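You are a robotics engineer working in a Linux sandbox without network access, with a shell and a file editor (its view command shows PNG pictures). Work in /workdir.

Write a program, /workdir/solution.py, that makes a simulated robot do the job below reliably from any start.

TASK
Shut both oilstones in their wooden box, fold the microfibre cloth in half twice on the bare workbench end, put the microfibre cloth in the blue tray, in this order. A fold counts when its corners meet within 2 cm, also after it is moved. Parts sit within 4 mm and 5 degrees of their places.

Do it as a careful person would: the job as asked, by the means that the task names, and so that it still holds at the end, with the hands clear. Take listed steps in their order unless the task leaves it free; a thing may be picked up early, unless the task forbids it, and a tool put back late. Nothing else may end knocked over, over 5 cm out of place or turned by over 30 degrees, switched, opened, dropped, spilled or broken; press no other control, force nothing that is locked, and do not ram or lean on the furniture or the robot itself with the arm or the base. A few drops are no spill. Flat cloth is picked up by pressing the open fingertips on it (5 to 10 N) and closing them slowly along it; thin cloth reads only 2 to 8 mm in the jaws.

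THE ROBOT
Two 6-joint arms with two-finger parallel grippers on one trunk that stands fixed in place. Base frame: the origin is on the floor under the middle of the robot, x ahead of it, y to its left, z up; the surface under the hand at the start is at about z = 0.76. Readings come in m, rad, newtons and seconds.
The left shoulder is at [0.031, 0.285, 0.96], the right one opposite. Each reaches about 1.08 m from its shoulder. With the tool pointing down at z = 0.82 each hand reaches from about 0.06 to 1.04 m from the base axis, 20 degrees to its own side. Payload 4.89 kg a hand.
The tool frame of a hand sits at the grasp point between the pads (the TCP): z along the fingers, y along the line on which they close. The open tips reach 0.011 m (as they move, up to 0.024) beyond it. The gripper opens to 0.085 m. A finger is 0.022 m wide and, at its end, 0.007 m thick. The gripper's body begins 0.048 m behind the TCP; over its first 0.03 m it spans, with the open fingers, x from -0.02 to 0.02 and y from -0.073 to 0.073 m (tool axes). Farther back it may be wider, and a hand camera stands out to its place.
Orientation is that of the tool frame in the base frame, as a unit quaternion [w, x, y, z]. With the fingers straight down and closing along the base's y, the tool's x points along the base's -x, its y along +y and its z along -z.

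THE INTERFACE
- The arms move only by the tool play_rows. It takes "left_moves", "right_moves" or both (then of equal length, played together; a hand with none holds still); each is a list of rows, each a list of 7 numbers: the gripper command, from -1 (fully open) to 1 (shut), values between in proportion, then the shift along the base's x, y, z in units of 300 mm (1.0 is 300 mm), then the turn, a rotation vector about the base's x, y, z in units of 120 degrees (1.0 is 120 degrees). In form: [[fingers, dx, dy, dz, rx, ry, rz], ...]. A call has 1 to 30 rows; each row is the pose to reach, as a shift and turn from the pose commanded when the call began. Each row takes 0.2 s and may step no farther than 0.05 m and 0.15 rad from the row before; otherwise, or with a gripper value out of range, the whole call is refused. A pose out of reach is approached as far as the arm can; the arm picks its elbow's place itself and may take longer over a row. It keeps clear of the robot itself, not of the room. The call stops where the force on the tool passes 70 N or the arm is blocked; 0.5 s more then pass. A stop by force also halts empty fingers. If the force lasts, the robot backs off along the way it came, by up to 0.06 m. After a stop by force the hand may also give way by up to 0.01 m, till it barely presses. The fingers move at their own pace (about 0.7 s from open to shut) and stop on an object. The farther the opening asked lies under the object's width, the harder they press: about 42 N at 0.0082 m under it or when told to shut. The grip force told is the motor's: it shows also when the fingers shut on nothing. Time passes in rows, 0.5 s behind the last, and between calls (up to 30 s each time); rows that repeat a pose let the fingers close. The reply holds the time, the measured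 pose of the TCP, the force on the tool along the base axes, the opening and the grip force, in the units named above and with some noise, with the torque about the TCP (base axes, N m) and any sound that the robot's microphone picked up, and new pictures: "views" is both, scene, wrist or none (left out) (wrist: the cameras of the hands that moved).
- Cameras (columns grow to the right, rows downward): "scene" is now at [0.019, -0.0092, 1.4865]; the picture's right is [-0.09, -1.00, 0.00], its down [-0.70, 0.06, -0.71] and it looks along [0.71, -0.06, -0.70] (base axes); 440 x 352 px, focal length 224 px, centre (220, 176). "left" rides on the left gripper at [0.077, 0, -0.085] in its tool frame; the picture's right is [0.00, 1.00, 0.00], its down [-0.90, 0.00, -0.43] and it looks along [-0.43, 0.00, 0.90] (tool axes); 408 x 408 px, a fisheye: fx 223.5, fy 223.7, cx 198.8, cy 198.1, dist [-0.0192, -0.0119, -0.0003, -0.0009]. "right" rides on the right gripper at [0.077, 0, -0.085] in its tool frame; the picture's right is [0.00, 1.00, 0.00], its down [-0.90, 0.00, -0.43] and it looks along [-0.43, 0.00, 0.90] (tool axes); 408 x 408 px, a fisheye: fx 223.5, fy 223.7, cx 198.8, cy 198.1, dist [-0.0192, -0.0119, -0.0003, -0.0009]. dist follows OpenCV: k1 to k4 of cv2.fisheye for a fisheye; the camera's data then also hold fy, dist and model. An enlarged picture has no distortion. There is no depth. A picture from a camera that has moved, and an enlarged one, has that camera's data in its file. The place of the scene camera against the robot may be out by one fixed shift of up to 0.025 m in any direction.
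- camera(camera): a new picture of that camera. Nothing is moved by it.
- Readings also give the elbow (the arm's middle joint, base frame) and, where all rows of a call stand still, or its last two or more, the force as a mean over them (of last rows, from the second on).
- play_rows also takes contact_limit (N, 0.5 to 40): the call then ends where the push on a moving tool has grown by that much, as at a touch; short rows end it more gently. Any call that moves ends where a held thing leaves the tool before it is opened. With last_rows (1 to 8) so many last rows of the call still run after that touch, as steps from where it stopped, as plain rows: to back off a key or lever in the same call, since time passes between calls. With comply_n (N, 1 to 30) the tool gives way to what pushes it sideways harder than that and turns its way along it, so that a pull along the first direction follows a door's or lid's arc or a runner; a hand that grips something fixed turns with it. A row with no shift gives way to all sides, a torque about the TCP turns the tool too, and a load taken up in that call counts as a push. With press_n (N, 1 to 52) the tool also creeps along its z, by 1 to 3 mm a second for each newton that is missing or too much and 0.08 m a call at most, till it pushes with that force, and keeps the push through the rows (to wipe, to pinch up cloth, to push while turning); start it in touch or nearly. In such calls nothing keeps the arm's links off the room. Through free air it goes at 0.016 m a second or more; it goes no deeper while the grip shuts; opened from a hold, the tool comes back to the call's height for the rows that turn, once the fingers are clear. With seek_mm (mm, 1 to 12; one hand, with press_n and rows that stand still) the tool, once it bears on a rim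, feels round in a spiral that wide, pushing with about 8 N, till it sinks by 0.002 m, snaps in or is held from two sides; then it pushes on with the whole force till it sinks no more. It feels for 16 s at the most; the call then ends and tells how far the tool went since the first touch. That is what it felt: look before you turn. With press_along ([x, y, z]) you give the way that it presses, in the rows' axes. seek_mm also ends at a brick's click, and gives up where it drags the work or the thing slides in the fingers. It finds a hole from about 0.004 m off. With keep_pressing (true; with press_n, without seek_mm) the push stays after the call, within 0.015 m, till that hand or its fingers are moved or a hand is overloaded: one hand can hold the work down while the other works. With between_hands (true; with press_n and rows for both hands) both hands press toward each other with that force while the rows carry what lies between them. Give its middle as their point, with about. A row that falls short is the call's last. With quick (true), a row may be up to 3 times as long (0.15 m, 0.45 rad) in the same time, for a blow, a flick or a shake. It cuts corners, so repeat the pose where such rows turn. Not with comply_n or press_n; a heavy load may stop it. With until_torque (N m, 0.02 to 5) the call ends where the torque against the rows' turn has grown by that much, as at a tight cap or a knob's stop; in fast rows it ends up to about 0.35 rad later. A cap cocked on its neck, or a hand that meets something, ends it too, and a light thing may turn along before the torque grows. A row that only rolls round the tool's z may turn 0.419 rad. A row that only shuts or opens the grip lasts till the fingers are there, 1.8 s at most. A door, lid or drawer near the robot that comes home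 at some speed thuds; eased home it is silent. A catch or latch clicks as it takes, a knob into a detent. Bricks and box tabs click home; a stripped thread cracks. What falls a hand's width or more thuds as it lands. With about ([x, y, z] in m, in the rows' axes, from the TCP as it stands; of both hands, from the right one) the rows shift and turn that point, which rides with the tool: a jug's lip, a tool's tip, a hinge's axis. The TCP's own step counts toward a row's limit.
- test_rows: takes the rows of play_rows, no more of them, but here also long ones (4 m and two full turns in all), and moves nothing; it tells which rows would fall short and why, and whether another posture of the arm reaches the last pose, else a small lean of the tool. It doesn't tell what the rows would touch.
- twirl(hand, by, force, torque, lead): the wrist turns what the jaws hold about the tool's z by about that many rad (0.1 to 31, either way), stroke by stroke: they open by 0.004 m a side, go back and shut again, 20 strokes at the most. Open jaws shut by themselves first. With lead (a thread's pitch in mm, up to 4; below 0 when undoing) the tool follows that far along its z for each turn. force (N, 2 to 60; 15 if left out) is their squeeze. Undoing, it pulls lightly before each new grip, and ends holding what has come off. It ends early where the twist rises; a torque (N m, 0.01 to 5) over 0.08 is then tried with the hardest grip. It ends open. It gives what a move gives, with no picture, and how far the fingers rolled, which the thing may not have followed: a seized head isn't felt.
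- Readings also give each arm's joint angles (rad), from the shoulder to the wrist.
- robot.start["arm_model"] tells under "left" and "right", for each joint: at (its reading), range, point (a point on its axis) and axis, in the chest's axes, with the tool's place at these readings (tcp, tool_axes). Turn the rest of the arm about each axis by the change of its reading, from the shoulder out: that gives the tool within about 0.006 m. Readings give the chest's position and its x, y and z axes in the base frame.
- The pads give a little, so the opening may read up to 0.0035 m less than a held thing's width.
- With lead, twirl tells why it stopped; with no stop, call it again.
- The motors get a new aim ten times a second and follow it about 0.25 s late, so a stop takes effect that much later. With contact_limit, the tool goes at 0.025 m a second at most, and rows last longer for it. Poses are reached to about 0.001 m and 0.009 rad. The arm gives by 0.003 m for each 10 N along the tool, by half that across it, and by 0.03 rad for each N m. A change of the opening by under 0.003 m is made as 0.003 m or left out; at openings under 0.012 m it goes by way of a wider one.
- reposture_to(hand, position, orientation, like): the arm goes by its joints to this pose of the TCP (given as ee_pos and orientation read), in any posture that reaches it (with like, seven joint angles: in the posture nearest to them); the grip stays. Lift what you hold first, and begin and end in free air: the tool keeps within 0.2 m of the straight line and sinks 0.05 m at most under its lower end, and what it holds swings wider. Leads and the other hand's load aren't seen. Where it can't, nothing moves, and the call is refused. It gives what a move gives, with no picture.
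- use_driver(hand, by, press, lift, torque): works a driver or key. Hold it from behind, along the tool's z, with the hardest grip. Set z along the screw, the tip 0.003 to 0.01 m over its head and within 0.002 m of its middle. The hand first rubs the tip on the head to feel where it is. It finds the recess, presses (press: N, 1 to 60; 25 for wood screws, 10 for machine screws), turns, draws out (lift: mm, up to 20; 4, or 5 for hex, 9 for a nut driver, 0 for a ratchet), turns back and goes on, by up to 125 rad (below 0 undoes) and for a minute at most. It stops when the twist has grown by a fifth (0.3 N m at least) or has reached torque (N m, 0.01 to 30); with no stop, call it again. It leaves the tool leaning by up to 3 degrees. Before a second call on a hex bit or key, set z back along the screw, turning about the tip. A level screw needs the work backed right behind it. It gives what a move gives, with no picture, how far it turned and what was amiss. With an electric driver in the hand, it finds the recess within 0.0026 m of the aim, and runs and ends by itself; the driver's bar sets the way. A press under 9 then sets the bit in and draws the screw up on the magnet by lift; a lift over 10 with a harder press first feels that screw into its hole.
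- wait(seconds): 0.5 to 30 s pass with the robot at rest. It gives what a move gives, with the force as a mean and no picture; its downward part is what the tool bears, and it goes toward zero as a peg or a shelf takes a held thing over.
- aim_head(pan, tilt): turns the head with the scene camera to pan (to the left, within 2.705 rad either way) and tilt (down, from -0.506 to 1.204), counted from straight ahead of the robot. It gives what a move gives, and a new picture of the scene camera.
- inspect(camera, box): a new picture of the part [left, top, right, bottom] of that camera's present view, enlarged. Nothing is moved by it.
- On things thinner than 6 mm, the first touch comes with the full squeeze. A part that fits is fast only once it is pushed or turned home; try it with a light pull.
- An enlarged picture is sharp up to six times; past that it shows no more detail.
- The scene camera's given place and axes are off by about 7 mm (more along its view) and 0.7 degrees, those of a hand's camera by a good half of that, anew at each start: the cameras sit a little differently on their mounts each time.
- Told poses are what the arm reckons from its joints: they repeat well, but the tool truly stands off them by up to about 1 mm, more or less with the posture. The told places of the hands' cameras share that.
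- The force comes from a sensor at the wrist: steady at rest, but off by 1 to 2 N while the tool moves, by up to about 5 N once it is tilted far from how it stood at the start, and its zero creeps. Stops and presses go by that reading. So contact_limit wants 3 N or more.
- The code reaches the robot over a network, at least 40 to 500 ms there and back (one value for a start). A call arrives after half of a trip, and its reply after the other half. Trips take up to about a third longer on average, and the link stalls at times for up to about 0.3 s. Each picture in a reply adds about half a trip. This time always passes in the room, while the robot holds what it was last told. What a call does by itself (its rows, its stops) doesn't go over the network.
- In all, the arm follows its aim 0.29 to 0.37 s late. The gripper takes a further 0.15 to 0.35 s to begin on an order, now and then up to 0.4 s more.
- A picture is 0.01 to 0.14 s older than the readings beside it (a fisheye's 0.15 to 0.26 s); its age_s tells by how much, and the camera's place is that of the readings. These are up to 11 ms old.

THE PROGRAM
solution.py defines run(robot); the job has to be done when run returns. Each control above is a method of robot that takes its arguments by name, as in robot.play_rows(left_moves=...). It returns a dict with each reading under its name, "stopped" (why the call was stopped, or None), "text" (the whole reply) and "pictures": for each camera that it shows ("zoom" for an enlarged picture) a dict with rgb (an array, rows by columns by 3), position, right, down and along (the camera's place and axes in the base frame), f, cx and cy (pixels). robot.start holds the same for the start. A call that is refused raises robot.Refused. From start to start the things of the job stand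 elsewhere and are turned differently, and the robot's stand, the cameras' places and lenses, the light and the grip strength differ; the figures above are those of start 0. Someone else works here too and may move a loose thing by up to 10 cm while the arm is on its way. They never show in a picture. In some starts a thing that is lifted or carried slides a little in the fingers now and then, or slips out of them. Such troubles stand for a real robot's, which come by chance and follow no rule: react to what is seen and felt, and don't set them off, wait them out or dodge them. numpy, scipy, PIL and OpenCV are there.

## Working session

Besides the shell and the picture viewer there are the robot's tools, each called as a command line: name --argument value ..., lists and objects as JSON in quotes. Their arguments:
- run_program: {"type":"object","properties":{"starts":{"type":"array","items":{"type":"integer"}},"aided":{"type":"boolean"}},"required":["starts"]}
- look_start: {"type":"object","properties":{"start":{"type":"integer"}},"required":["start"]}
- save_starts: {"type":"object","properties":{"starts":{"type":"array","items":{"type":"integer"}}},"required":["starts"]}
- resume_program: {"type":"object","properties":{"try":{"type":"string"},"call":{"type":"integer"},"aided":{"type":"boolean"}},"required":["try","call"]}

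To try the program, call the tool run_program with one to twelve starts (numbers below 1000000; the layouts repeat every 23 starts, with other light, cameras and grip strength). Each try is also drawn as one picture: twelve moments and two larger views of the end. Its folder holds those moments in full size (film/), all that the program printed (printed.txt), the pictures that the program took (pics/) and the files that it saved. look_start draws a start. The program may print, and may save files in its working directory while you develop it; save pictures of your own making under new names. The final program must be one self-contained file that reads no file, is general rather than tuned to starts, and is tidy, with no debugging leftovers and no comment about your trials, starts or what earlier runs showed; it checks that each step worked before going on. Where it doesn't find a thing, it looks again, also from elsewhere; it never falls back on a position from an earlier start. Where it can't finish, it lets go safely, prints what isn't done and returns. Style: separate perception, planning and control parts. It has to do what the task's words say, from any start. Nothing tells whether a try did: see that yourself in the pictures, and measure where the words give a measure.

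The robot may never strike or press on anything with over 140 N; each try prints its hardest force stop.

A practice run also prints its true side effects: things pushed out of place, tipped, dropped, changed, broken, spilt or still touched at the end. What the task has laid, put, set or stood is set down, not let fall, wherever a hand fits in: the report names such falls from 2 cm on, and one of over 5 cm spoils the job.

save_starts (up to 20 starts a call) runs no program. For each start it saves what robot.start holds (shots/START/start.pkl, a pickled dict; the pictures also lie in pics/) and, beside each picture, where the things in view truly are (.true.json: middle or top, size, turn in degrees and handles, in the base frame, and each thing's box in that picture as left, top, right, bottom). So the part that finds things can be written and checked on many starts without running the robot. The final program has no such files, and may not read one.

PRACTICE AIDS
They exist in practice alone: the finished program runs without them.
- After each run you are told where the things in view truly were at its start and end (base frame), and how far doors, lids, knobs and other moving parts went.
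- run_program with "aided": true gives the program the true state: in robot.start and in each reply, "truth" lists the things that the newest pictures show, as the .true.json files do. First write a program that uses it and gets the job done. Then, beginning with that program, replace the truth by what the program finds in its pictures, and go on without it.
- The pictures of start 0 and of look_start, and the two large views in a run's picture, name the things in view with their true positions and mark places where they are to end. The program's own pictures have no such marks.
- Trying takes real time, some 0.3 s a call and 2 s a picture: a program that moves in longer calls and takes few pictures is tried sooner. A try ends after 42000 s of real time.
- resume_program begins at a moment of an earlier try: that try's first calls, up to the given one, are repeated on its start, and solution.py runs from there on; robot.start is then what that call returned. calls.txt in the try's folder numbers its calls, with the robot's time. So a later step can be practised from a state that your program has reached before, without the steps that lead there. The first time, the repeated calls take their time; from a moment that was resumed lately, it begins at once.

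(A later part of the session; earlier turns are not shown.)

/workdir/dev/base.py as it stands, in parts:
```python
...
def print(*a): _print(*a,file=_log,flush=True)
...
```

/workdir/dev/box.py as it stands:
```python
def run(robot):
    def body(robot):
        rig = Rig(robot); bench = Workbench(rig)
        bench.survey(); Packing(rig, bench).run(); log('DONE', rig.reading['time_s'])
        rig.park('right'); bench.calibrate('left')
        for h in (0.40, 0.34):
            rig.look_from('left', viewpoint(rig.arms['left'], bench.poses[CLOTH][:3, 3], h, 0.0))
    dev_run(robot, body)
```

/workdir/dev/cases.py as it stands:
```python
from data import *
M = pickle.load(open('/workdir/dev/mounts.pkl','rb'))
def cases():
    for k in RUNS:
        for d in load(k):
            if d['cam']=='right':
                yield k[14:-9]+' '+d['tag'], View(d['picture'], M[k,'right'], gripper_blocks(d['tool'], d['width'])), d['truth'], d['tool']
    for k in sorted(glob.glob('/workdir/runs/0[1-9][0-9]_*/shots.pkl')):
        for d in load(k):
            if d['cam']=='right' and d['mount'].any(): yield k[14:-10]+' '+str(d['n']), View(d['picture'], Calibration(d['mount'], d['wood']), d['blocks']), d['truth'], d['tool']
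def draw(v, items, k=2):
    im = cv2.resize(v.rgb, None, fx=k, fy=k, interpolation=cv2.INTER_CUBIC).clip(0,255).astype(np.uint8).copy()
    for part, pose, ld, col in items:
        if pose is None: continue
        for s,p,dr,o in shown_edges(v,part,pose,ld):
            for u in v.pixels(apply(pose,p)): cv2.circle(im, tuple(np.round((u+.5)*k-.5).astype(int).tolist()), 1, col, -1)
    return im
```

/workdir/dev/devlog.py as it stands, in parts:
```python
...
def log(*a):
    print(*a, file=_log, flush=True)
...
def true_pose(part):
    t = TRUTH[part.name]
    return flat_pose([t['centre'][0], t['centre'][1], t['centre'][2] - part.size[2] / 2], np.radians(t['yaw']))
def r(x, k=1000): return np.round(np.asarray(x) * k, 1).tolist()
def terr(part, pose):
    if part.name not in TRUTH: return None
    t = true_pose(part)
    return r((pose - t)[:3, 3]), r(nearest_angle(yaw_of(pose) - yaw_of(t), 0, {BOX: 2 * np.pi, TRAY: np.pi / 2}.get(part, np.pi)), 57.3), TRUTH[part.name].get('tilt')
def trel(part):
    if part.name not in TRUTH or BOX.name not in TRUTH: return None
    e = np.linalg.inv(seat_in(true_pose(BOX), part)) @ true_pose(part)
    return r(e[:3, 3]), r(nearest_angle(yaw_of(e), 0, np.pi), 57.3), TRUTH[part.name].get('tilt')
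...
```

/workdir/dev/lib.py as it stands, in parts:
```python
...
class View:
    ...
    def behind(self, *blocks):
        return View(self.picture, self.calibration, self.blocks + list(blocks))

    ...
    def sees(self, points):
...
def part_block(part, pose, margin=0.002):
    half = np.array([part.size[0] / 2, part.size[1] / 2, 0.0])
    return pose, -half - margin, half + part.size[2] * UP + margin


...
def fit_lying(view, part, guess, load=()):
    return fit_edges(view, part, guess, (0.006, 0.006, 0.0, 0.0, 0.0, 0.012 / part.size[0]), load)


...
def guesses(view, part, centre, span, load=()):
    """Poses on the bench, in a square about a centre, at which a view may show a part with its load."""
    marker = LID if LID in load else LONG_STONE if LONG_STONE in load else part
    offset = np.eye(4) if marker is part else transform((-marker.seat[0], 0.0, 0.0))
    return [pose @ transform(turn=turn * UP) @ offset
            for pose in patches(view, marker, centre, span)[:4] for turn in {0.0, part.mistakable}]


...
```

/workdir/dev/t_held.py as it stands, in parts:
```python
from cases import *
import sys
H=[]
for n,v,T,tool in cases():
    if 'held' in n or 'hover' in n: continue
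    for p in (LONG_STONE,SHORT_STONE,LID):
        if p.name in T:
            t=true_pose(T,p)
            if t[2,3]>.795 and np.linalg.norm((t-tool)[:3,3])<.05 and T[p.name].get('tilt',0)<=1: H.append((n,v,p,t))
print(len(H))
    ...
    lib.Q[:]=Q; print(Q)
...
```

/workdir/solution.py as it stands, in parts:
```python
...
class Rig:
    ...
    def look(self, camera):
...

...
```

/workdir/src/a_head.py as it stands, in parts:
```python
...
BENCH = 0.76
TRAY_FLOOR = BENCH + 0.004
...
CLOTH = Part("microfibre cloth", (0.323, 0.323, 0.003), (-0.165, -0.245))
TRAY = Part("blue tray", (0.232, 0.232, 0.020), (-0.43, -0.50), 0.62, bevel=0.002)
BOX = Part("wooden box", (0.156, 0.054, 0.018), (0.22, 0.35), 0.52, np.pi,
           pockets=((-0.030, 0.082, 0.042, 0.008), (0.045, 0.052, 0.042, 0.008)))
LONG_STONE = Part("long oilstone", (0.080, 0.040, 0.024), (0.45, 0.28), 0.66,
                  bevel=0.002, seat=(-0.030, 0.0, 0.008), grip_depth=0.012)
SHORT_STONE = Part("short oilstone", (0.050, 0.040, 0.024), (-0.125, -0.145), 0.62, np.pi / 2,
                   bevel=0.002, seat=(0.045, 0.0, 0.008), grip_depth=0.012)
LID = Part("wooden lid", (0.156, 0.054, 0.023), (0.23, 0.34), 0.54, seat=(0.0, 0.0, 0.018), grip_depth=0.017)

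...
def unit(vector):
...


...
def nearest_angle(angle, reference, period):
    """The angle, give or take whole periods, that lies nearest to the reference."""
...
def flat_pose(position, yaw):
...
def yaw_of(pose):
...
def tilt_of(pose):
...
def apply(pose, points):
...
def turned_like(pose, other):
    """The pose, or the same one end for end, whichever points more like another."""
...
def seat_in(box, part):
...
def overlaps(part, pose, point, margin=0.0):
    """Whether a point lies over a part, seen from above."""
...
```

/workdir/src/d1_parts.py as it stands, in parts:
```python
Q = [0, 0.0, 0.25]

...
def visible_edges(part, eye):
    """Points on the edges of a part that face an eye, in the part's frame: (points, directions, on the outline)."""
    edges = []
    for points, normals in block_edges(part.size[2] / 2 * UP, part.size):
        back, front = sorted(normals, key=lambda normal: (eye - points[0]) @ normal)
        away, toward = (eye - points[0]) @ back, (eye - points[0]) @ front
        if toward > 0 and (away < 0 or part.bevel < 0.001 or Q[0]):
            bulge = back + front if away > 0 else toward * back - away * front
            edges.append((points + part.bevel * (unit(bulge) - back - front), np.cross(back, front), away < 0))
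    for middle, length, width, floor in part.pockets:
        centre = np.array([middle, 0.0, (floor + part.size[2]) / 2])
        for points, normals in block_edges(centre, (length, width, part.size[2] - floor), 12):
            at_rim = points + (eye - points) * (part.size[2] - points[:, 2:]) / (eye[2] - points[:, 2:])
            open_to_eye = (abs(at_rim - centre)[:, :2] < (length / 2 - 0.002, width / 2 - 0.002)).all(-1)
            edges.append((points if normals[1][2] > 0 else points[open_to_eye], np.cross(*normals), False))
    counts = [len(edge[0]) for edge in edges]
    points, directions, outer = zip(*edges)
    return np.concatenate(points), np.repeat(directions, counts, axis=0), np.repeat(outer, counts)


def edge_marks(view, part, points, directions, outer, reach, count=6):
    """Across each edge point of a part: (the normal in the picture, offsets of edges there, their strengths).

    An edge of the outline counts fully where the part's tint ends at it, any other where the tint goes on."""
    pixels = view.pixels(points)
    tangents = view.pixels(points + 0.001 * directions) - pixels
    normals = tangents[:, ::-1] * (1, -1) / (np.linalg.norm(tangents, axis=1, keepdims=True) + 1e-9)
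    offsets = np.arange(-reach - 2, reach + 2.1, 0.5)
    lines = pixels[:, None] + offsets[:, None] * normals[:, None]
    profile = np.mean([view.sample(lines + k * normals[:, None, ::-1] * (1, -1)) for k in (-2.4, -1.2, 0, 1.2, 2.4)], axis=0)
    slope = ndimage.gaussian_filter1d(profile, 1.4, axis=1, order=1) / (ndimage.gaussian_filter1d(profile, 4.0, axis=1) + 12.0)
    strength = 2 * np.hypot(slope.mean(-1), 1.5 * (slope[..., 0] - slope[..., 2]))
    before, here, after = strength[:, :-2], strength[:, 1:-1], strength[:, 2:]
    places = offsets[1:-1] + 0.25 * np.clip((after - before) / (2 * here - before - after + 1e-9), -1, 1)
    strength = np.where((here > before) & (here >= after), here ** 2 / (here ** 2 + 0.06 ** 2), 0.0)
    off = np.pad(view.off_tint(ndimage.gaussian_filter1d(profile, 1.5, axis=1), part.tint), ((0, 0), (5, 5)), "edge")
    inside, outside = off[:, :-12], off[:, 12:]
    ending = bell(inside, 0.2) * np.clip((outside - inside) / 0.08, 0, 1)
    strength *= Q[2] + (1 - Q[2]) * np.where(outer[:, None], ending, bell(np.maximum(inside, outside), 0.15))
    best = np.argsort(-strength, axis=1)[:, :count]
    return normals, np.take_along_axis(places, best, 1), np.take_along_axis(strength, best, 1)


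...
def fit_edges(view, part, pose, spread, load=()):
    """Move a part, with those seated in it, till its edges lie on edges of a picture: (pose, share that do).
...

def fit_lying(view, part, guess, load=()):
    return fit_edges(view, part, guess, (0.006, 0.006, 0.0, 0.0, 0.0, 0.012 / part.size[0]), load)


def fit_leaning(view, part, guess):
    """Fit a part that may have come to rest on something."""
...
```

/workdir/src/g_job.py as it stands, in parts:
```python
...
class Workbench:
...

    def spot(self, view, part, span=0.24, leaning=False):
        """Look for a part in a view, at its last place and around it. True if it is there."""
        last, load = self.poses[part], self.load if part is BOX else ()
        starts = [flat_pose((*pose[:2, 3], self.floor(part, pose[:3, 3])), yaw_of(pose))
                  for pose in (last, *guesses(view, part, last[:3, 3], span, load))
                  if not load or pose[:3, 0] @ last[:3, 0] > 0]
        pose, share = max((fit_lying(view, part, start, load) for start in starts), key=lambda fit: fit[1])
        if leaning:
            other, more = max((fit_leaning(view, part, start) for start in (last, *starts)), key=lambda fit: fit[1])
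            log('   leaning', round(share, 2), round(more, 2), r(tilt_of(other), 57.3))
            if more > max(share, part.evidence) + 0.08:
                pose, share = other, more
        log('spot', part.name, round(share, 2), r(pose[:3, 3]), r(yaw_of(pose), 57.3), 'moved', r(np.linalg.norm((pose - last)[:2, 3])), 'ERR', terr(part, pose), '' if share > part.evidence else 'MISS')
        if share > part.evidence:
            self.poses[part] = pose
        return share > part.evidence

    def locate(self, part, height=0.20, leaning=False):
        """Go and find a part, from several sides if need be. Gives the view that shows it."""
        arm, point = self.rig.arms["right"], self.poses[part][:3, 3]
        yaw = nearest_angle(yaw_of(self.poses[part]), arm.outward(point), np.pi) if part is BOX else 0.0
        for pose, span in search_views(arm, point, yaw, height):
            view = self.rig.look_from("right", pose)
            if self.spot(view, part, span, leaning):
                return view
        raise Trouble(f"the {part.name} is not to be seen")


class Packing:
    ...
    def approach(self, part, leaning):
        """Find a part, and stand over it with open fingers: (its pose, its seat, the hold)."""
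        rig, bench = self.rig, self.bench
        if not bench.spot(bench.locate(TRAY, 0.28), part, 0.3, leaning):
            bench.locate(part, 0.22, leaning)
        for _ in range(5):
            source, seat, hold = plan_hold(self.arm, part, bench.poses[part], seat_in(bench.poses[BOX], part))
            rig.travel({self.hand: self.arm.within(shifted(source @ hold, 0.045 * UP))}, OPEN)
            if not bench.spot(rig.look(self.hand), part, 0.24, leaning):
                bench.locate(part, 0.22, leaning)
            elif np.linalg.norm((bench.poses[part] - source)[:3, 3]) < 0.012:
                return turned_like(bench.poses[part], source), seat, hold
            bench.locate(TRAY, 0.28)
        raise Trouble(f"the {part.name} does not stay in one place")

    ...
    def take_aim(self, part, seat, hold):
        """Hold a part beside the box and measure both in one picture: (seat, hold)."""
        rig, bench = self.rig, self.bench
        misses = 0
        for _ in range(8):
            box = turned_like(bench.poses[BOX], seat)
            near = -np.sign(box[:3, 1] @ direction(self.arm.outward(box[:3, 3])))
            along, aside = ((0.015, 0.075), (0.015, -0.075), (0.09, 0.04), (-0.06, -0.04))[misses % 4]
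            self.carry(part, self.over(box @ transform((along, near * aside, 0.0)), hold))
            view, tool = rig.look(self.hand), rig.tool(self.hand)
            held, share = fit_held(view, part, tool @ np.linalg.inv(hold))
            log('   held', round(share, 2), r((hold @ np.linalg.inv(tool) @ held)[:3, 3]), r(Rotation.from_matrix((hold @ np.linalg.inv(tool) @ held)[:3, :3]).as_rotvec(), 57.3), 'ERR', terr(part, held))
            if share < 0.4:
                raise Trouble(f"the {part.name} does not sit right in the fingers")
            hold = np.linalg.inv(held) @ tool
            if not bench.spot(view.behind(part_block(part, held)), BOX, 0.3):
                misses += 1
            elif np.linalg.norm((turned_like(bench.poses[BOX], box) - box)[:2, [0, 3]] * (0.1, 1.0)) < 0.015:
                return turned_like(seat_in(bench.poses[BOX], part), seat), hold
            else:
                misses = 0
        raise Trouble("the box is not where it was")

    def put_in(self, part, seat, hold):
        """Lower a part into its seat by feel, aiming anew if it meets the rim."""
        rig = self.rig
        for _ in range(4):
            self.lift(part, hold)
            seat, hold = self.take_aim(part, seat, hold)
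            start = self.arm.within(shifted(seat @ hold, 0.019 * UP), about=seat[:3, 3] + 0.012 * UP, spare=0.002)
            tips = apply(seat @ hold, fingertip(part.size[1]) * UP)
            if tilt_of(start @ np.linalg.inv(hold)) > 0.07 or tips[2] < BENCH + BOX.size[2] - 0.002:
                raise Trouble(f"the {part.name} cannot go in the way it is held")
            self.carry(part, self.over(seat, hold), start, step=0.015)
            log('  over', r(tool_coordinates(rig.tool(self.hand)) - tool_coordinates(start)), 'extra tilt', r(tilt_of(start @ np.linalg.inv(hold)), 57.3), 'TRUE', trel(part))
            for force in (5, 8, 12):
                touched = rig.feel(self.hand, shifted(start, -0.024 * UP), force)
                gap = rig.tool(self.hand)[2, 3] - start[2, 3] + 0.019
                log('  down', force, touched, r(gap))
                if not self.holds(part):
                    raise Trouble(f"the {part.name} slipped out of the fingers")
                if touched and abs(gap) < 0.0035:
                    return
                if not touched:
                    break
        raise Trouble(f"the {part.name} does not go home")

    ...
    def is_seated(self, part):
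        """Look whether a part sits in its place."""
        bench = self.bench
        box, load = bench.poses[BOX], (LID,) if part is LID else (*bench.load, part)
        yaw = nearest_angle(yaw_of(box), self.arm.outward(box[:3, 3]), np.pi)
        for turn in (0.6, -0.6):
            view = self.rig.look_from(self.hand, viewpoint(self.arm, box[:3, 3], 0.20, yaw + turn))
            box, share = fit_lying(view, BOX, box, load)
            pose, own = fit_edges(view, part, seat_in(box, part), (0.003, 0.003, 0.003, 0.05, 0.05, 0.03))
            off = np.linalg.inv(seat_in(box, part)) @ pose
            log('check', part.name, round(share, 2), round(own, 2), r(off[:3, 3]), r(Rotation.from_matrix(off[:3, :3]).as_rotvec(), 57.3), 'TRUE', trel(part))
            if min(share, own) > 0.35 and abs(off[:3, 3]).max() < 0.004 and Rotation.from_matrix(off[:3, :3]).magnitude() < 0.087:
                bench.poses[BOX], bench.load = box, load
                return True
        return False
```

View /workdir/view/out.png

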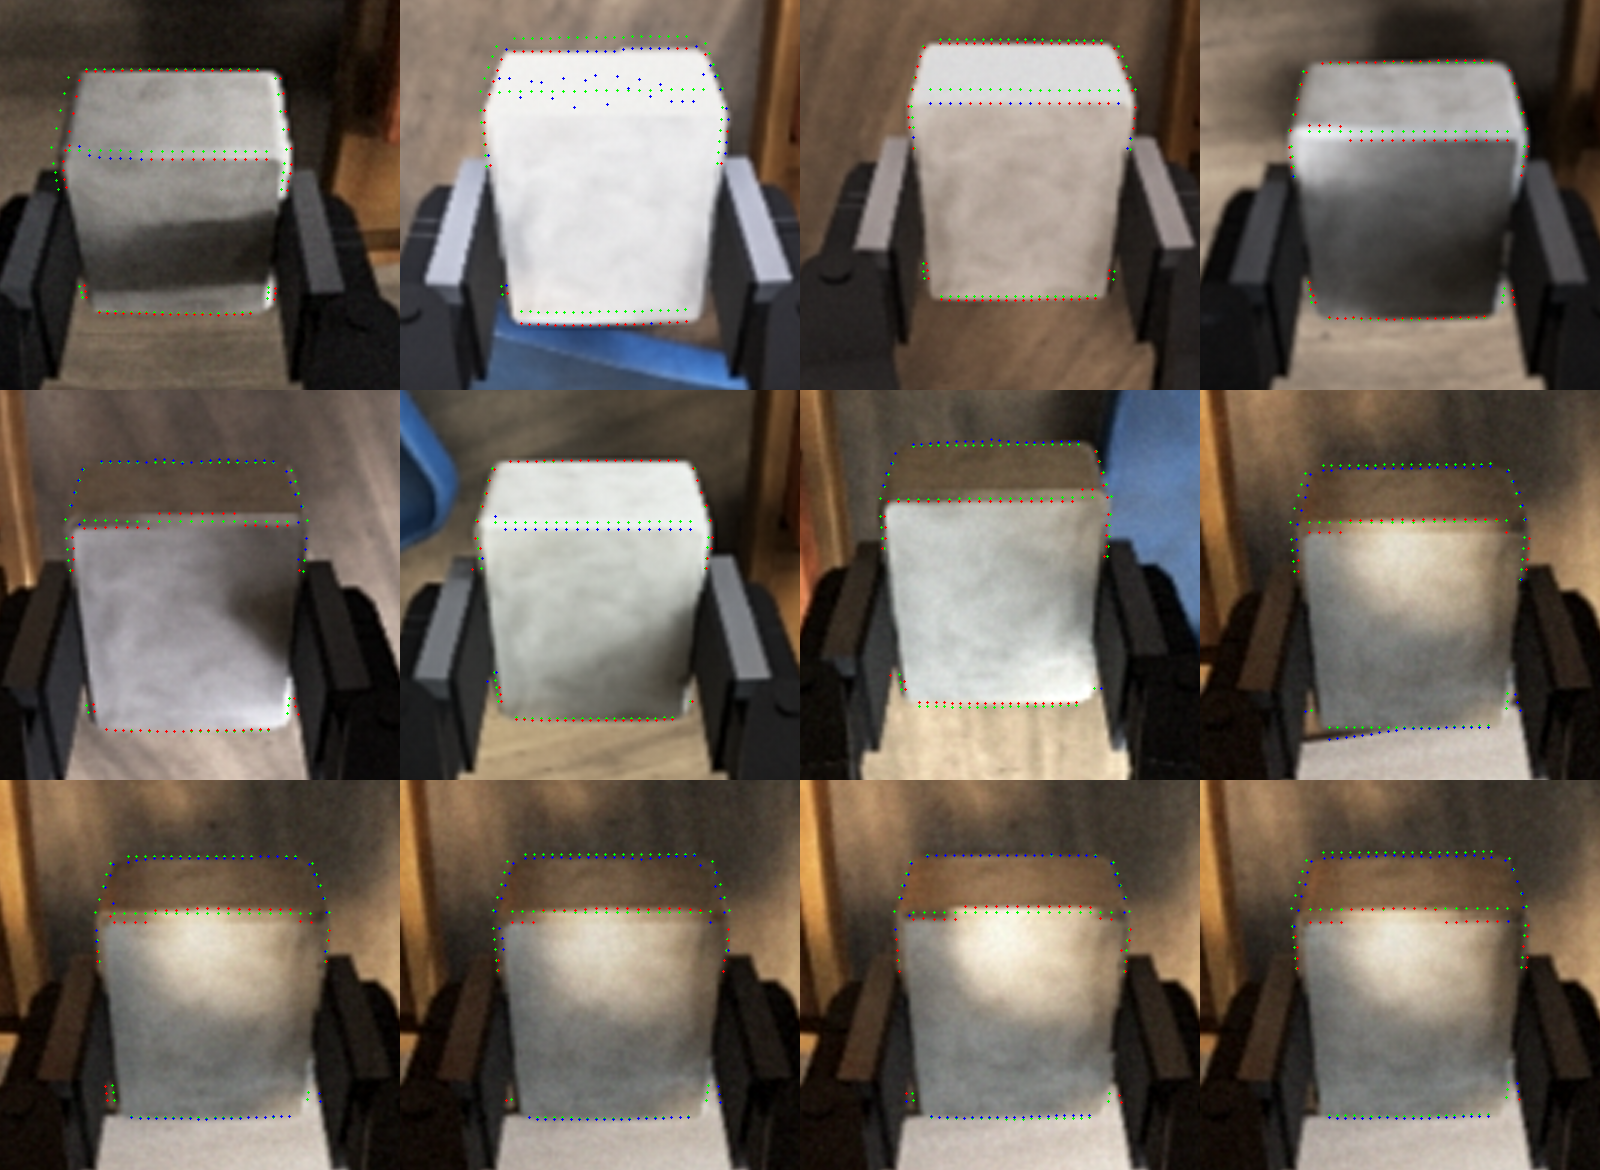

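```bash
cd /workdir && python - <<'E'
s=open('src/d1_parts.py').read()
old=s[s.index('        if toward > 0 and'):s.index('    for middle, length, width, floor in part.pockets')]
new='''        if away > 0:
            if Q[0] or part.bevel < .001:
                edges += [(points[k::2] - part.bevel * normals[k], np.cross(back, front), False) for k in (0, 1)]
        elif toward > 0:
            bulge = toward * back - away * front
            if Q[3]: edges.append((points - part.bevel * (front if toward > -away else back), np.cross(back, front), True))
            else: edges.append((points + part.bevel * (unit(bulge) - back - front), np.cross(back, front), True))
'''
s=s.replace(old,new).replace('Q = [0, 0.0, 0.25]','Q = [1, 0.01, 0.5, 1]')
open('src/d1_parts.py','w').write(s)
E
cd dev; sed -i 's/^for Q in .*/for Q in ([1,.01,.5,0],[1,.01,.5,1],[0,.01,.5,1],[1,.01,.7,1],[1,.005,.5,1]):/' t_held.py; python t_held.py
```

```text
42
[1, 0.01, 0.5, 0]
   long oilstone 39 x [0.9 1.8 2.1] z [0.7 1.9 2.2] a [0.6 1.  1.4] sh [0.73 0.75 0.77]
   short oilstone 51 x [0.4 1.1 2.6] z [0.5 1.1 1.7] a [0.5 1.  1.7] sh [0.37 0.39 0.44]
   wooden lid 36 x [0.5 2.2 4.1] z [0.6 1.7 2. ] a [0.3 1.1 1.8] sh [0.67 0.7  0.76]
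[1, 0.01, 0.5, 1]
   long oilstone 39 x [0.8 1.5 1.8] z [1.  1.5 1.7] a [0.5 1.  1.4] sh [0.73 0.74 0.79]
   short oilstone 51 x [0.6 1.6 2.4] z [1.1 2.1 2.9] a [0.5 1.3 3.5] sh [0.36 0.39 0.44]
   wooden lid 36 x [0.5 2.2 4.1] z [0.5 1.6 1.8] a [0.3 1.1 1.8] sh [0.67 0.7  0.76]
[0, 0.01, 0.5, 1]
   long oilstone 39 x [0.7 1.4 1.7] z [0.8 1.6 1.8] a [0.5 1.2 1.8] sh [0.81 0.83 0.87]
   short oilstone 51 x [0.7 2.3 9. ] z [1.  2.9 6. ] a [1.3 4.6 5.8] sh [0.35 0.38 0.43]
   wooden lid 36 x [0.5 2.2 4.1] z [0.5 1.6 1.8] a [0.3 1.1 1.8] sh [0.67 0.7  0.76]
[1, 0.01, 0.7, 1]
   long oilstone 39 x [0.8 1.5 1.9] z [1.  1.6 2.3] a [0.5 1.  4.7] sh [0.74 0.77 0.79]
   short oilstone 51 x [0.6 1.6 2.4] z [1.  2.1 2.8] a [0.5 1.3 6.1] sh [0.46 0.48 0.55]
   wooden lid 36 x [0.4 2.1 4.1] z [0.5 1.7 2.1] a [0.3 1.2 1.8] sh [0.69 0.72 0.8 ]
[1, 0.005, 0.5, 1]
   long oilstone 39 x [0.8 1.5 1.8] z [1.  1.5 1.7] a [0.5 1.  1.4] sh [0.73 0.74 0.79]
   short oilstone 51 x [0.7 1.6 2.4] z [1.1 2.1 2.9] a [0.5 1.3 3.5] sh [0.36 0.39 0.44]
   wooden lid 36 x [0.5 2.2 4.1] z [0.5 1.6 1.8] a [0.3 1.1 1.8] sh [0.67 0.7  0.76]
```

```bash
cd /workdir/dev && cat > t_find.py <<'E'
from cases import *
import time, sys
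np.set_printoptions(suppress=True, linewidth=200)
C = [c for c in cases() if not any(w in c[0] for w in ('held','hover'))]
C = [c for k,c in enumerate(C) if not ('start0' in c[0] or '015_start16' in c[0]) or k%3==0]
if len(sys.argv)>1: lib.Q[:]=eval(sys.argv[1])
ALL=((BOX,()), (BOX,(LONG_STONE,)), (BOX,(LONG_STONE,SHORT_STONE)), (LONG_STONE,()), (SHORT_STONE,()), (LID,()), (TRAY,()))
for part, want in ALL:
  good=[]; bad=[]
  for name, v, T, tool in C:
      if part.name not in T or BOX.name not in T: continue
      t = true_pose(T, part); box = true_pose(T, BOX)
      P = [p for p in (LONG_STONE, SHORT_STONE, LID) if p.name in T]
      held = [p for p in P if true_pose(T,p)[2,3] > .785]
      ld = tuple(p for p in P if p not in held and np.linalg.norm((true_pose(T,p)-seat_in(box,p))[:3,3])<.004)
      if part in held or part in ld or (part is BOX and ld != want): continue
      seated = ld
      if part is not BOX: ld = ()
      v = v.behind(*[part_block(p, true_pose(T,p)) for p in held])
      tray = true_pose(T, TRAY) if TRAY.name in T else None
      def floor(p):
          if part not in (TRAY,BOX):
              if overlaps(BOX,box,p): return BENCH+(.032 if seated and part is LID else .018)
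              if tray is not None and overlaps(TRAY, tray, p): return TRAY_FLOOR
          return BENCH
      vis = v.sees(apply(t, np.array([[a,b,1] for a in np.linspace(-.5,.5,5) for b in (-.5,.5)])*part.size)).mean() >= (.5 if held and part is BOX else .9)
      if not vis or np.linalg.norm((v.eye-t[:3,3])[:2]) > .17: continue
      F=[fit_lying(v,part,flat_pose((*g[:2,3],floor(g[:3,3])),yaw_of(g)),ld) for g in guesses(v,part,t[:3,3],.35,ld)+([t] if held else []) if not ld or g[:3,0]@t[:3,0]>0]
      g=[0]; b=[0]; eg=None
      for p, sh in F:
        e = np.linalg.norm((p-t)[:2,3]); a = abs(nearest_angle(yaw_of(p)-yaw_of(t),0,{BOX:2*np.pi,TRAY:np.pi/2}.get(part,np.pi)))
        if e<.005 and a<.06: g.append(sh); eg=e
        else: b.append(sh); bad.append((sh, e*1000, a*57))
      if max(g)>0: good.append((max(g), eg*1000, max(g)-max(b)))
      if max(g)<=max(b)+.02: print('  miss', part.name, name, [(round(float(f[1]),2), r(np.linalg.norm((f[0]-t)[:2,3]))) for f in F])
  print(part.name, len(want), len(good), np.percentile(good,[0,5,50,100],axis=0).T.round(2).tolist()); print('   bad', np.round(sorted([b for b in bad if b[2]<170],key=lambda b:-b[0])[:5],2).tolist())
E
export OMP_NUM_THREADS=1 OPENBLAS_NUM_THREADS=1; python t_find.py "[1,.01,.5,0]" > /tmp/a.txt 2>&1 & sleep 2; python t_find.py "[1,.01,.25,0]" > /tmp/b.txt 2>&1; wait; cut -c1-220 /tmp/a.txt; echo; cut -c1-220 /tmp/b.txt
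```

```text
wooden box 0 29 [[0.6, 0.63, 0.72, 0.78], [0.1, 0.15, 0.57, 2.92], [0.06, 0.06, 0.09, 0.15]]
   bad [[0.53, 255.97, 100.1], [0.52, 69.28, 89.62], [0.51, 256.03, 79.23], [0.47, 69.26, 89.4], [0.46, 240.97, 7.16]]
wooden box 1 36 [[0.52, 0.56, 0.65, 0.78], [0.06, 0.19, 0.85, 2.54], [0.21, 0.24, 0.47, 0.66]]
   bad [[0.43, 6.36, 0.48], [0.38, 2.02, 4.25], [0.37, 71.69, 89.74], [0.37, 2.31, 4.11], [0.35, 24.41, 0.14]]
wooden box 2 13 [[0.57, 0.58, 0.7, 0.81], [0.32, 0.43, 0.76, 1.7], [0.29, 0.3, 0.5, 0.74]]
   bad [[0.43, 89.42, 0.89], [0.33, 88.68, 0.48], [0.3, 61.1, 0.11], [0.29, 50.55, 88.03], [0.27, 35.91, 81.85]]
  miss long oilstone 014_start0 28 [(0.49, 108.7), (0.6, 134.8), (0.62, 1.4), (0.17, 193.2)]
long oilstone 0 53 [[0.61, 0.62, 0.74, 0.88], [0.01, 0.18, 0.69, 2.44], [0.02, 0.1, 0.28, 0.52]]
   bad [[0.6, 134.75, 3.72], [0.58, 207.36, 25.47], [0.57, 240.69, 61.26], [0.54, 109.39, 3.41], [0.54, 123.62, 3.65]]
  miss short oilstone 012_start11 pre wooden lid [(0.42, 8.0), (0.61, 1.6), (0.36, 9.0), (0.62, 1.6), (0.29, 161.8), (0.2, 167.6), (0.6, 122.5), (0.56, 116.7)]
short oilstone 0 80 [[0.54, 0.61, 0.73, 0.91], [0.12, 0.24, 0.8, 2.08], [0.02, 0.2, 0.3, 0.43]]
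   bad [[0.6, 122.5, 86.3], [0.56, 116.68, 3.2], [0.56, 6.34, 89.52], [0.54, 119.41, 1.3], [0.54, 6.55, 89.46]]
  miss wooden lid 012_start11 cal [(0.64, 2.1), (0.66, 275.0), (0.25, 207.5), (0.5, 294.8)]
wooden lid 0 70 [[0.57, 0.68, 0.8, 0.95], [0.17, 0.26, 0.93, 2.9], [-0.02, 0.13, 0.38, 0.7]]
   bad [[0.74, 280.18, 11.11], [0.66, 227.36, 78.43], [0.66, 275.05, 15.81], [0.6, 218.21, 6.43], [0.58, 291.06, 3.5]]
blue tray 0 42 [[0.7, 0.71, 0.86, 0.91], [0.41, 0.66, 1.8, 4.12], [0.2, 0.27, 0.85, 0.91]]
   bad [[0.61, 94.89, 1.06], [0.6, 95.31, 1.28], [0.59, 95.0, 1.04], [0.43, 104.33, 2.68], [0.41, 50.98, 0.31]]

wooden box 0 29 [[0.53, 0.57, 0.7, 0.76], [0.11, 0.2, 0.56, 2.93], [0.05, 0.06, 0.08, 0.14]]
   bad [[0.51, 255.96, 100.12], [0.51, 69.28, 89.64], [0.49, 256.03, 79.2], [0.46, 69.26, 89.38], [0.44, 240.97, 7.16]]
  miss wooden box 012_start11 side short oilstone [(0.46, 7.6), (0.07, 28.8), (0.02, 166.4)]
wooden box 1 35 [[0.47, 0.53, 0.62, 0.76], [0.08, 0.18, 0.75, 2.9], [0.21, 0.25, 0.45, 0.73]]
   bad [[0.46, 7.59, 0.72], [0.39, 6.78, 0.86], [0.36, 71.66, 89.69], [0.34, 2.28, 3.88], [0.31, 25.8, 0.16]]
wooden box 2 13 [[0.55, 0.56, 0.68, 0.8], [0.32, 0.43, 0.76, 1.45], [0.28, 0.3, 0.51, 0.75]]
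   bad [[0.39, 89.39, 0.79], [0.31, 88.68, 0.49], [0.28, 61.11, 0.24], [0.24, 50.55, 88.07], [0.23, 36.89, 88.47]]
  miss long oilstone 014_start0 28 [(0.45, 108.9), (0.57, 134.7), (0.57, 1.5), (0.16, 193.4)]
long oilstone 0 53 [[0.57, 0.6, 0.73, 0.86], [0.0, 0.19, 0.69, 2.45], [-0.01, 0.15, 0.31, 0.56]]
   bad [[0.57, 134.75, 3.78], [0.5, 240.72, 61.26], [0.49, 204.29, 24.87], [0.49, 109.36, 3.5], [0.48, 207.4, 25.59]]
  miss short oilstone 012_start11 pre wooden lid [(0.41, 8.0), (0.6, 1.6), (0.35, 9.0), (0.6, 1.6), (0.27, 162.2), (0.21, 167.9), (0.59, 122.5), (0.56, 116.7)]
short oilstone 0 80 [[0.53, 0.55, 0.71, 0.91], [0.12, 0.22, 0.8, 2.13], [0.01, 0.17, 0.3, 0.44]]
   bad [[0.59, 122.48, 86.22], [0.56, 116.69, 3.14], [0.53, 6.34, 89.52], [0.53, 119.42, 1.26], [0.52, 6.56, 89.5]]
  miss wooden lid 012_start11 cal [(0.62, 2.1), (0.65, 275.0), (0.23, 207.2), (0.49, 294.8)]
wooden lid 0 70 [[0.56, 0.66, 0.78, 0.94], [0.14, 0.27, 0.93, 2.91], [-0.03, 0.14, 0.39, 0.74]]
   bad [[0.71, 280.32, 11.26], [0.66, 227.36, 78.43], [0.65, 275.05, 15.82], [0.57, 209.83, 27.29], [0.56, 291.14, 3.35]]
blue tray 0 42 [[0.66, 0.68, 0.84, 0.9], [0.18, 0.69, 1.48, 4.13], [0.19, 0.28, 0.84, 0.9]]
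   bad [[0.6, 94.91, 1.1], [0.59, 95.31, 1.3], [0.59, 95.01, 1.07], [0.4, 93.61, 1.95], [0.39, 104.41, 2.79]]
```

```bash
cd /workdir && python - <<'E'
s=open('src/d1_parts.py').read()
old=s[s.index('        if away > 0:\n'):s.index('    for middle, length, width, floor in part.pockets')]
new='''        if away > 0:
            edges += [(points[2 * k::4] - part.bevel * normals[k], np.cross(back, front), False) for k in (0, 1)]
        elif toward > 0:
            bulge = unit(toward * back - away * front) - back - front
            edges.append((points + part.bevel * bulge, np.cross(back, front), True))
'''
s=s.replace(old,new)
open('src/d1_parts.py','w').write(s)
E
cd dev; export OMP_NUM_THREADS=1 OPENBLAS_NUM_THREADS=1; sed -i 's/^for Q in .*/for Q in ([1,.01,.5,0],[1,.01,.4,0]):/' t_held.py;  python t_find.py "[1,.01,.4,0]" > /tmp/a.txt 2>&1 & sleep 2; python t_held.py; wait; cut -c1-220 /tmp/a.txt
```

```text
42
[1, 0.01, 0.5, 0]
   long oilstone 39 x [0.8 1.8 2. ] z [0.7 1.8 2.1] a [0.5 0.9 1.3] sh [0.77 0.78 0.81]
   short oilstone 51 x [0.5 1.1 2.8] z [0.5 1.2 2.8] a [0.5 1.1 6.4] sh [0.35 0.39 0.43]
   wooden lid 36 x [0.5 2.2 4.1] z [0.6 1.7 2. ] a [0.3 1.1 1.8] sh [0.7  0.73 0.78]
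[1, 0.01, 0.4, 0]
   long oilstone 39 x [0.8 1.8 2. ] z [0.7 1.8 2.1] a [0.5 0.9 1.2] sh [0.77 0.78 0.8 ]
   short oilstone 51 x [0.5 1.3 9.3] z [0.5 1.2 6.4] a [0.5 1.3 6.4] sh [0.3  0.33 0.39]
   wooden lid 36 x [0.5 2.2 3. ] z [0.6 1.7 2. ] a [0.3 1.1 1.8] sh [0.69 0.71 0.77]
wooden box 0 29 [[0.58, 0.61, 0.72, 0.78], [0.1, 0.16, 0.53, 2.93], [0.06, 0.06, 0.09, 0.15]]
   bad [[0.55, 256.01, 100.18], [0.54, 69.27, 89.62], [0.53, 256.09, 79.37], [0.48, 69.26, 89.4], [0.44, 240.98, 7.16]]
  miss wooden box 012_start11 side short oilstone [(0.48, 7.5), (0.08, 26.7), (0.03, 164.4)]
wooden box 1 35 [[0.5, 0.55, 0.65, 0.8], [0.12, 0.24, 0.8, 2.54], [0.21, 0.26, 0.48, 0.68]]
   bad [[0.48, 7.54, 0.73], [0.42, 6.79, 0.89], [0.38, 71.64, 89.68], [0.36, 2.26, 3.98], [0.34, 1.69, 5.85]]
wooden box 2 13 [[0.57, 0.59, 0.74, 0.81], [0.33, 0.45, 0.82, 1.87], [0.27, 0.3, 0.51, 0.76]]
   bad [[0.43, 89.41, 0.86], [0.37, 88.68, 0.5], [0.33, 61.1, 0.16], [0.27, 50.53, 88.09], [0.25, 48.54, 88.75]]
long oilstone 0 53 [[0.68, 0.69, 0.78, 0.91], [0.06, 0.19, 0.7, 2.41], [0.06, 0.17, 0.33, 0.56]]
   bad [[0.62, 134.77, 3.68], [0.59, 240.74, 61.33], [0.57, 207.44, 25.49], [0.54, 239.41, 60.5], [0.53, 123.65, 3.64]]
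  miss short oilstone 012_start11 pre wooden lid [(0.41, 8.1), (0.66, 1.7), (0.38, 9.1), (0.66, 1.8), (0.3, 162.8), (0.23, 167.8), (0.65, 122.5), (0.61, 116.6)]
short oilstone 0 80 [[0.58, 0.6, 0.76, 0.91], [0.13, 0.21, 0.75, 2.16], [0.02, 0.2, 0.33, 0.44]]
   bad [[0.65, 122.5, 86.34], [0.61, 116.65, 3.47], [0.59, 119.42, 1.29], [0.58, 6.31, 89.45], [0.57, 97.97, 0.69]]
wooden lid 0 70 [[0.66, 0.74, 0.85, 0.94], [0.17, 0.32, 0.95, 3.95], [0.05, 0.16, 0.4, 0.71]]
   bad [[0.81, 280.45, 11.4], [0.69, 227.4, 78.44], [0.68, 275.13, 15.74], [0.61, 290.62, 3.38], [0.6, 279.76, 12.28]]
blue tray 0 42 [[0.69, 0.71, 0.85, 0.91], [0.11, 0.41, 1.51, 4.12], [0.19, 0.28, 0.84, 0.91]]
   bad [[0.6, 94.9, 1.08], [0.6, 95.31, 1.29], [0.59, 95.01, 1.05], [0.41, 104.97, 1.92], [0.41, 93.61, 1.95]]
```

```bash
cd /workdir && python - <<'E'
s=open('src/d1_parts.py').read()
s=s.replace('Q = [1, 0.01, 0.5, 1]\n\n\n','').replace('Q[1] *','0.01 *').replace('Q[2] + (1 - Q[2]) *','0.5 + 0.5 *')
s=s.replace('''def fit_lying(view, part, guess, load=()):
    return fit_edges(view, part, guess, (0.006, 0.006, 0.0, 0.0, 0.0, 0.012 / part.size[0]), load)
''','''def fit_lying(view, part, guess, load=(), spread=0.006):
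    return fit_edges(view, part, guess, spread * np.array([1, 1, 0, 0, 0, 2 / part.size[0]]), load)
''')
open('src/d1_parts.py','w').write(s)

s=open('src/a_head.py').read()
s=s.replace("(0.22, 0.35), 0.52, np.pi","(0.22, 0.35), 0.56, np.pi").replace("(0.45, 0.28), 0.66","(0.45, 0.28), 0.64").replace("0.62, np.pi / 2","0.60, np.pi / 2").replace("(0.23, 0.34), 0.54","(0.23, 0.34), 0.62").replace("(-0.43, -0.50), 0.62","(-0.43, -0.50), 0.65")
open('src/a_head.py','w').write(s)

s=open('src/g_job.py').read()
old=s[s.index('    def spot('):s.index('    def locate(')]
new='''    def spot(self, view, part, span=0.24, leaning=False, expected=False):
        """Look for a part in a view, at its last place and around it. True if it is there.

        Less evidence will do for a part that is just where it is expected."""
        last, load = self.poses[part], self.load if part is BOX else ()
        starts = [flat_pose((*pose[:2, 3], self.floor(part, pose[:3, 3])), yaw_of(pose))
                  for pose in (last, *guesses(view, part, last[:3, 3], span, load))
                  if not load or pose[:3, 0] @ last[:3, 0] > 0]
        fits = [(*fit_lying(view, part, start, load), 0.0) for start in starts]
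        if expected:
            fits.append((*fit_lying(view, part, last, load, 0.002), 0.1))
        if leaning:
            fits += [(*fit_leaning(view, part, start), -0.1) for start in (last, *starts)]
        pose, share, credit = max(fits, key=lambda fit: fit[1] + fit[2])
        log('spot', part.name, round(share, 2), credit, r(pose[:3, 3]), r(yaw_of(pose), 57.3), r(tilt_of(pose), 57.3), 'moved', r(np.linalg.norm((pose - last)[:2, 3])), 'ERR', terr(part, pose), '' if share + 1.5 * credit > part.evidence else 'MISS')
        if share + 1.5 * credit < part.evidence:
            return False
        if part is TRAY:
            pose = flat_pose(pose[:3, 3], nearest_angle(yaw_of(pose), yaw_of(last), np.pi / 2))
        self.poses[part] = pose
        return True

'''
s=s.replace(old,new)
s=s.replace('''            if not bench.spot(rig.look(self.hand), part, 0.24, leaning):
                bench.locate(part, 0.22, leaning)
            elif np.linalg.norm((bench.poses[part] - source)[:3, 3]) < 0.012:
                return turned_like(bench.poses[part], source), seat, hold
            bench.locate(TRAY, 0.28)
''','''            found = bench.spot(rig.look(self.hand), part, 0.24, leaning, expected=True)
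            if found and np.linalg.norm((bench.poses[part] - source)[:3, 3]) < 0.012:
                return turned_like(bench.poses[part], source), seat, hold
''')
s=s.replace('''        if not bench.spot(bench.locate(TRAY, 0.28), part, 0.3, leaning):
            bench.locate(part, 0.22, leaning)
        for _ in range(5):
''','''        for _ in range(4):
            view = bench.locate(TRAY, 0.28)
            if not (overlaps(TRAY, bench.poses[TRAY], bench.poses[part][:3, 3]) and bench.spot(view, part, 0.3, leaning)):
                bench.locate(part, 0.22, leaning)
''')
s=s.replace("((0.015, 0.075), (0.015, -0.075)","((0.03, 0.075), (0.03, -0.075)").replace("if share < 0.4:","if share < 0.3:").replace("BOX, 0.3):","BOX, 0.3, expected=True):")
old=s[s.index('            pose, own = fit_edges'):s.index('                bench.poses[BOX], bench.load = box, load')]
new='''            pose, own = fit_lying(view, part, seat_in(box, part), spread=0.003)
            off = np.linalg.inv(seat_in(box, part)) @ pose
            log('check', part.name, round(share, 2), round(own, 2), r(off[:3, 3]), r(yaw_of(off), 57.3), 'TRUE', trel(part))
            if min(share, own) > 0.45 and np.linalg.norm(off[:3, 3]) < 0.004 and abs(yaw_of(off)) < np.radians(5):
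'''
s=s.replace(old,new)
open('src/g_job.py','w').write(s)
E
cat src/*.py dev/devlog.py dev/box.py > solution.py; python -c "import solution"; rm -f log.txt
cat > dev/rep.sh <<'E'
#!/bin/bash
# brief report of a run's logs
for d in /workdir/runs/$1_start*; do echo "== $(basename $d) $(grep -h DONE $d/log.txt) $(grep -c '^\[' $d/log.txt) shots"; grep -E "$2" $d/log.txt | cut -c1-${3:-190}; done
E
chmod +x dev/rep.sh
```

```text
(no output)
```

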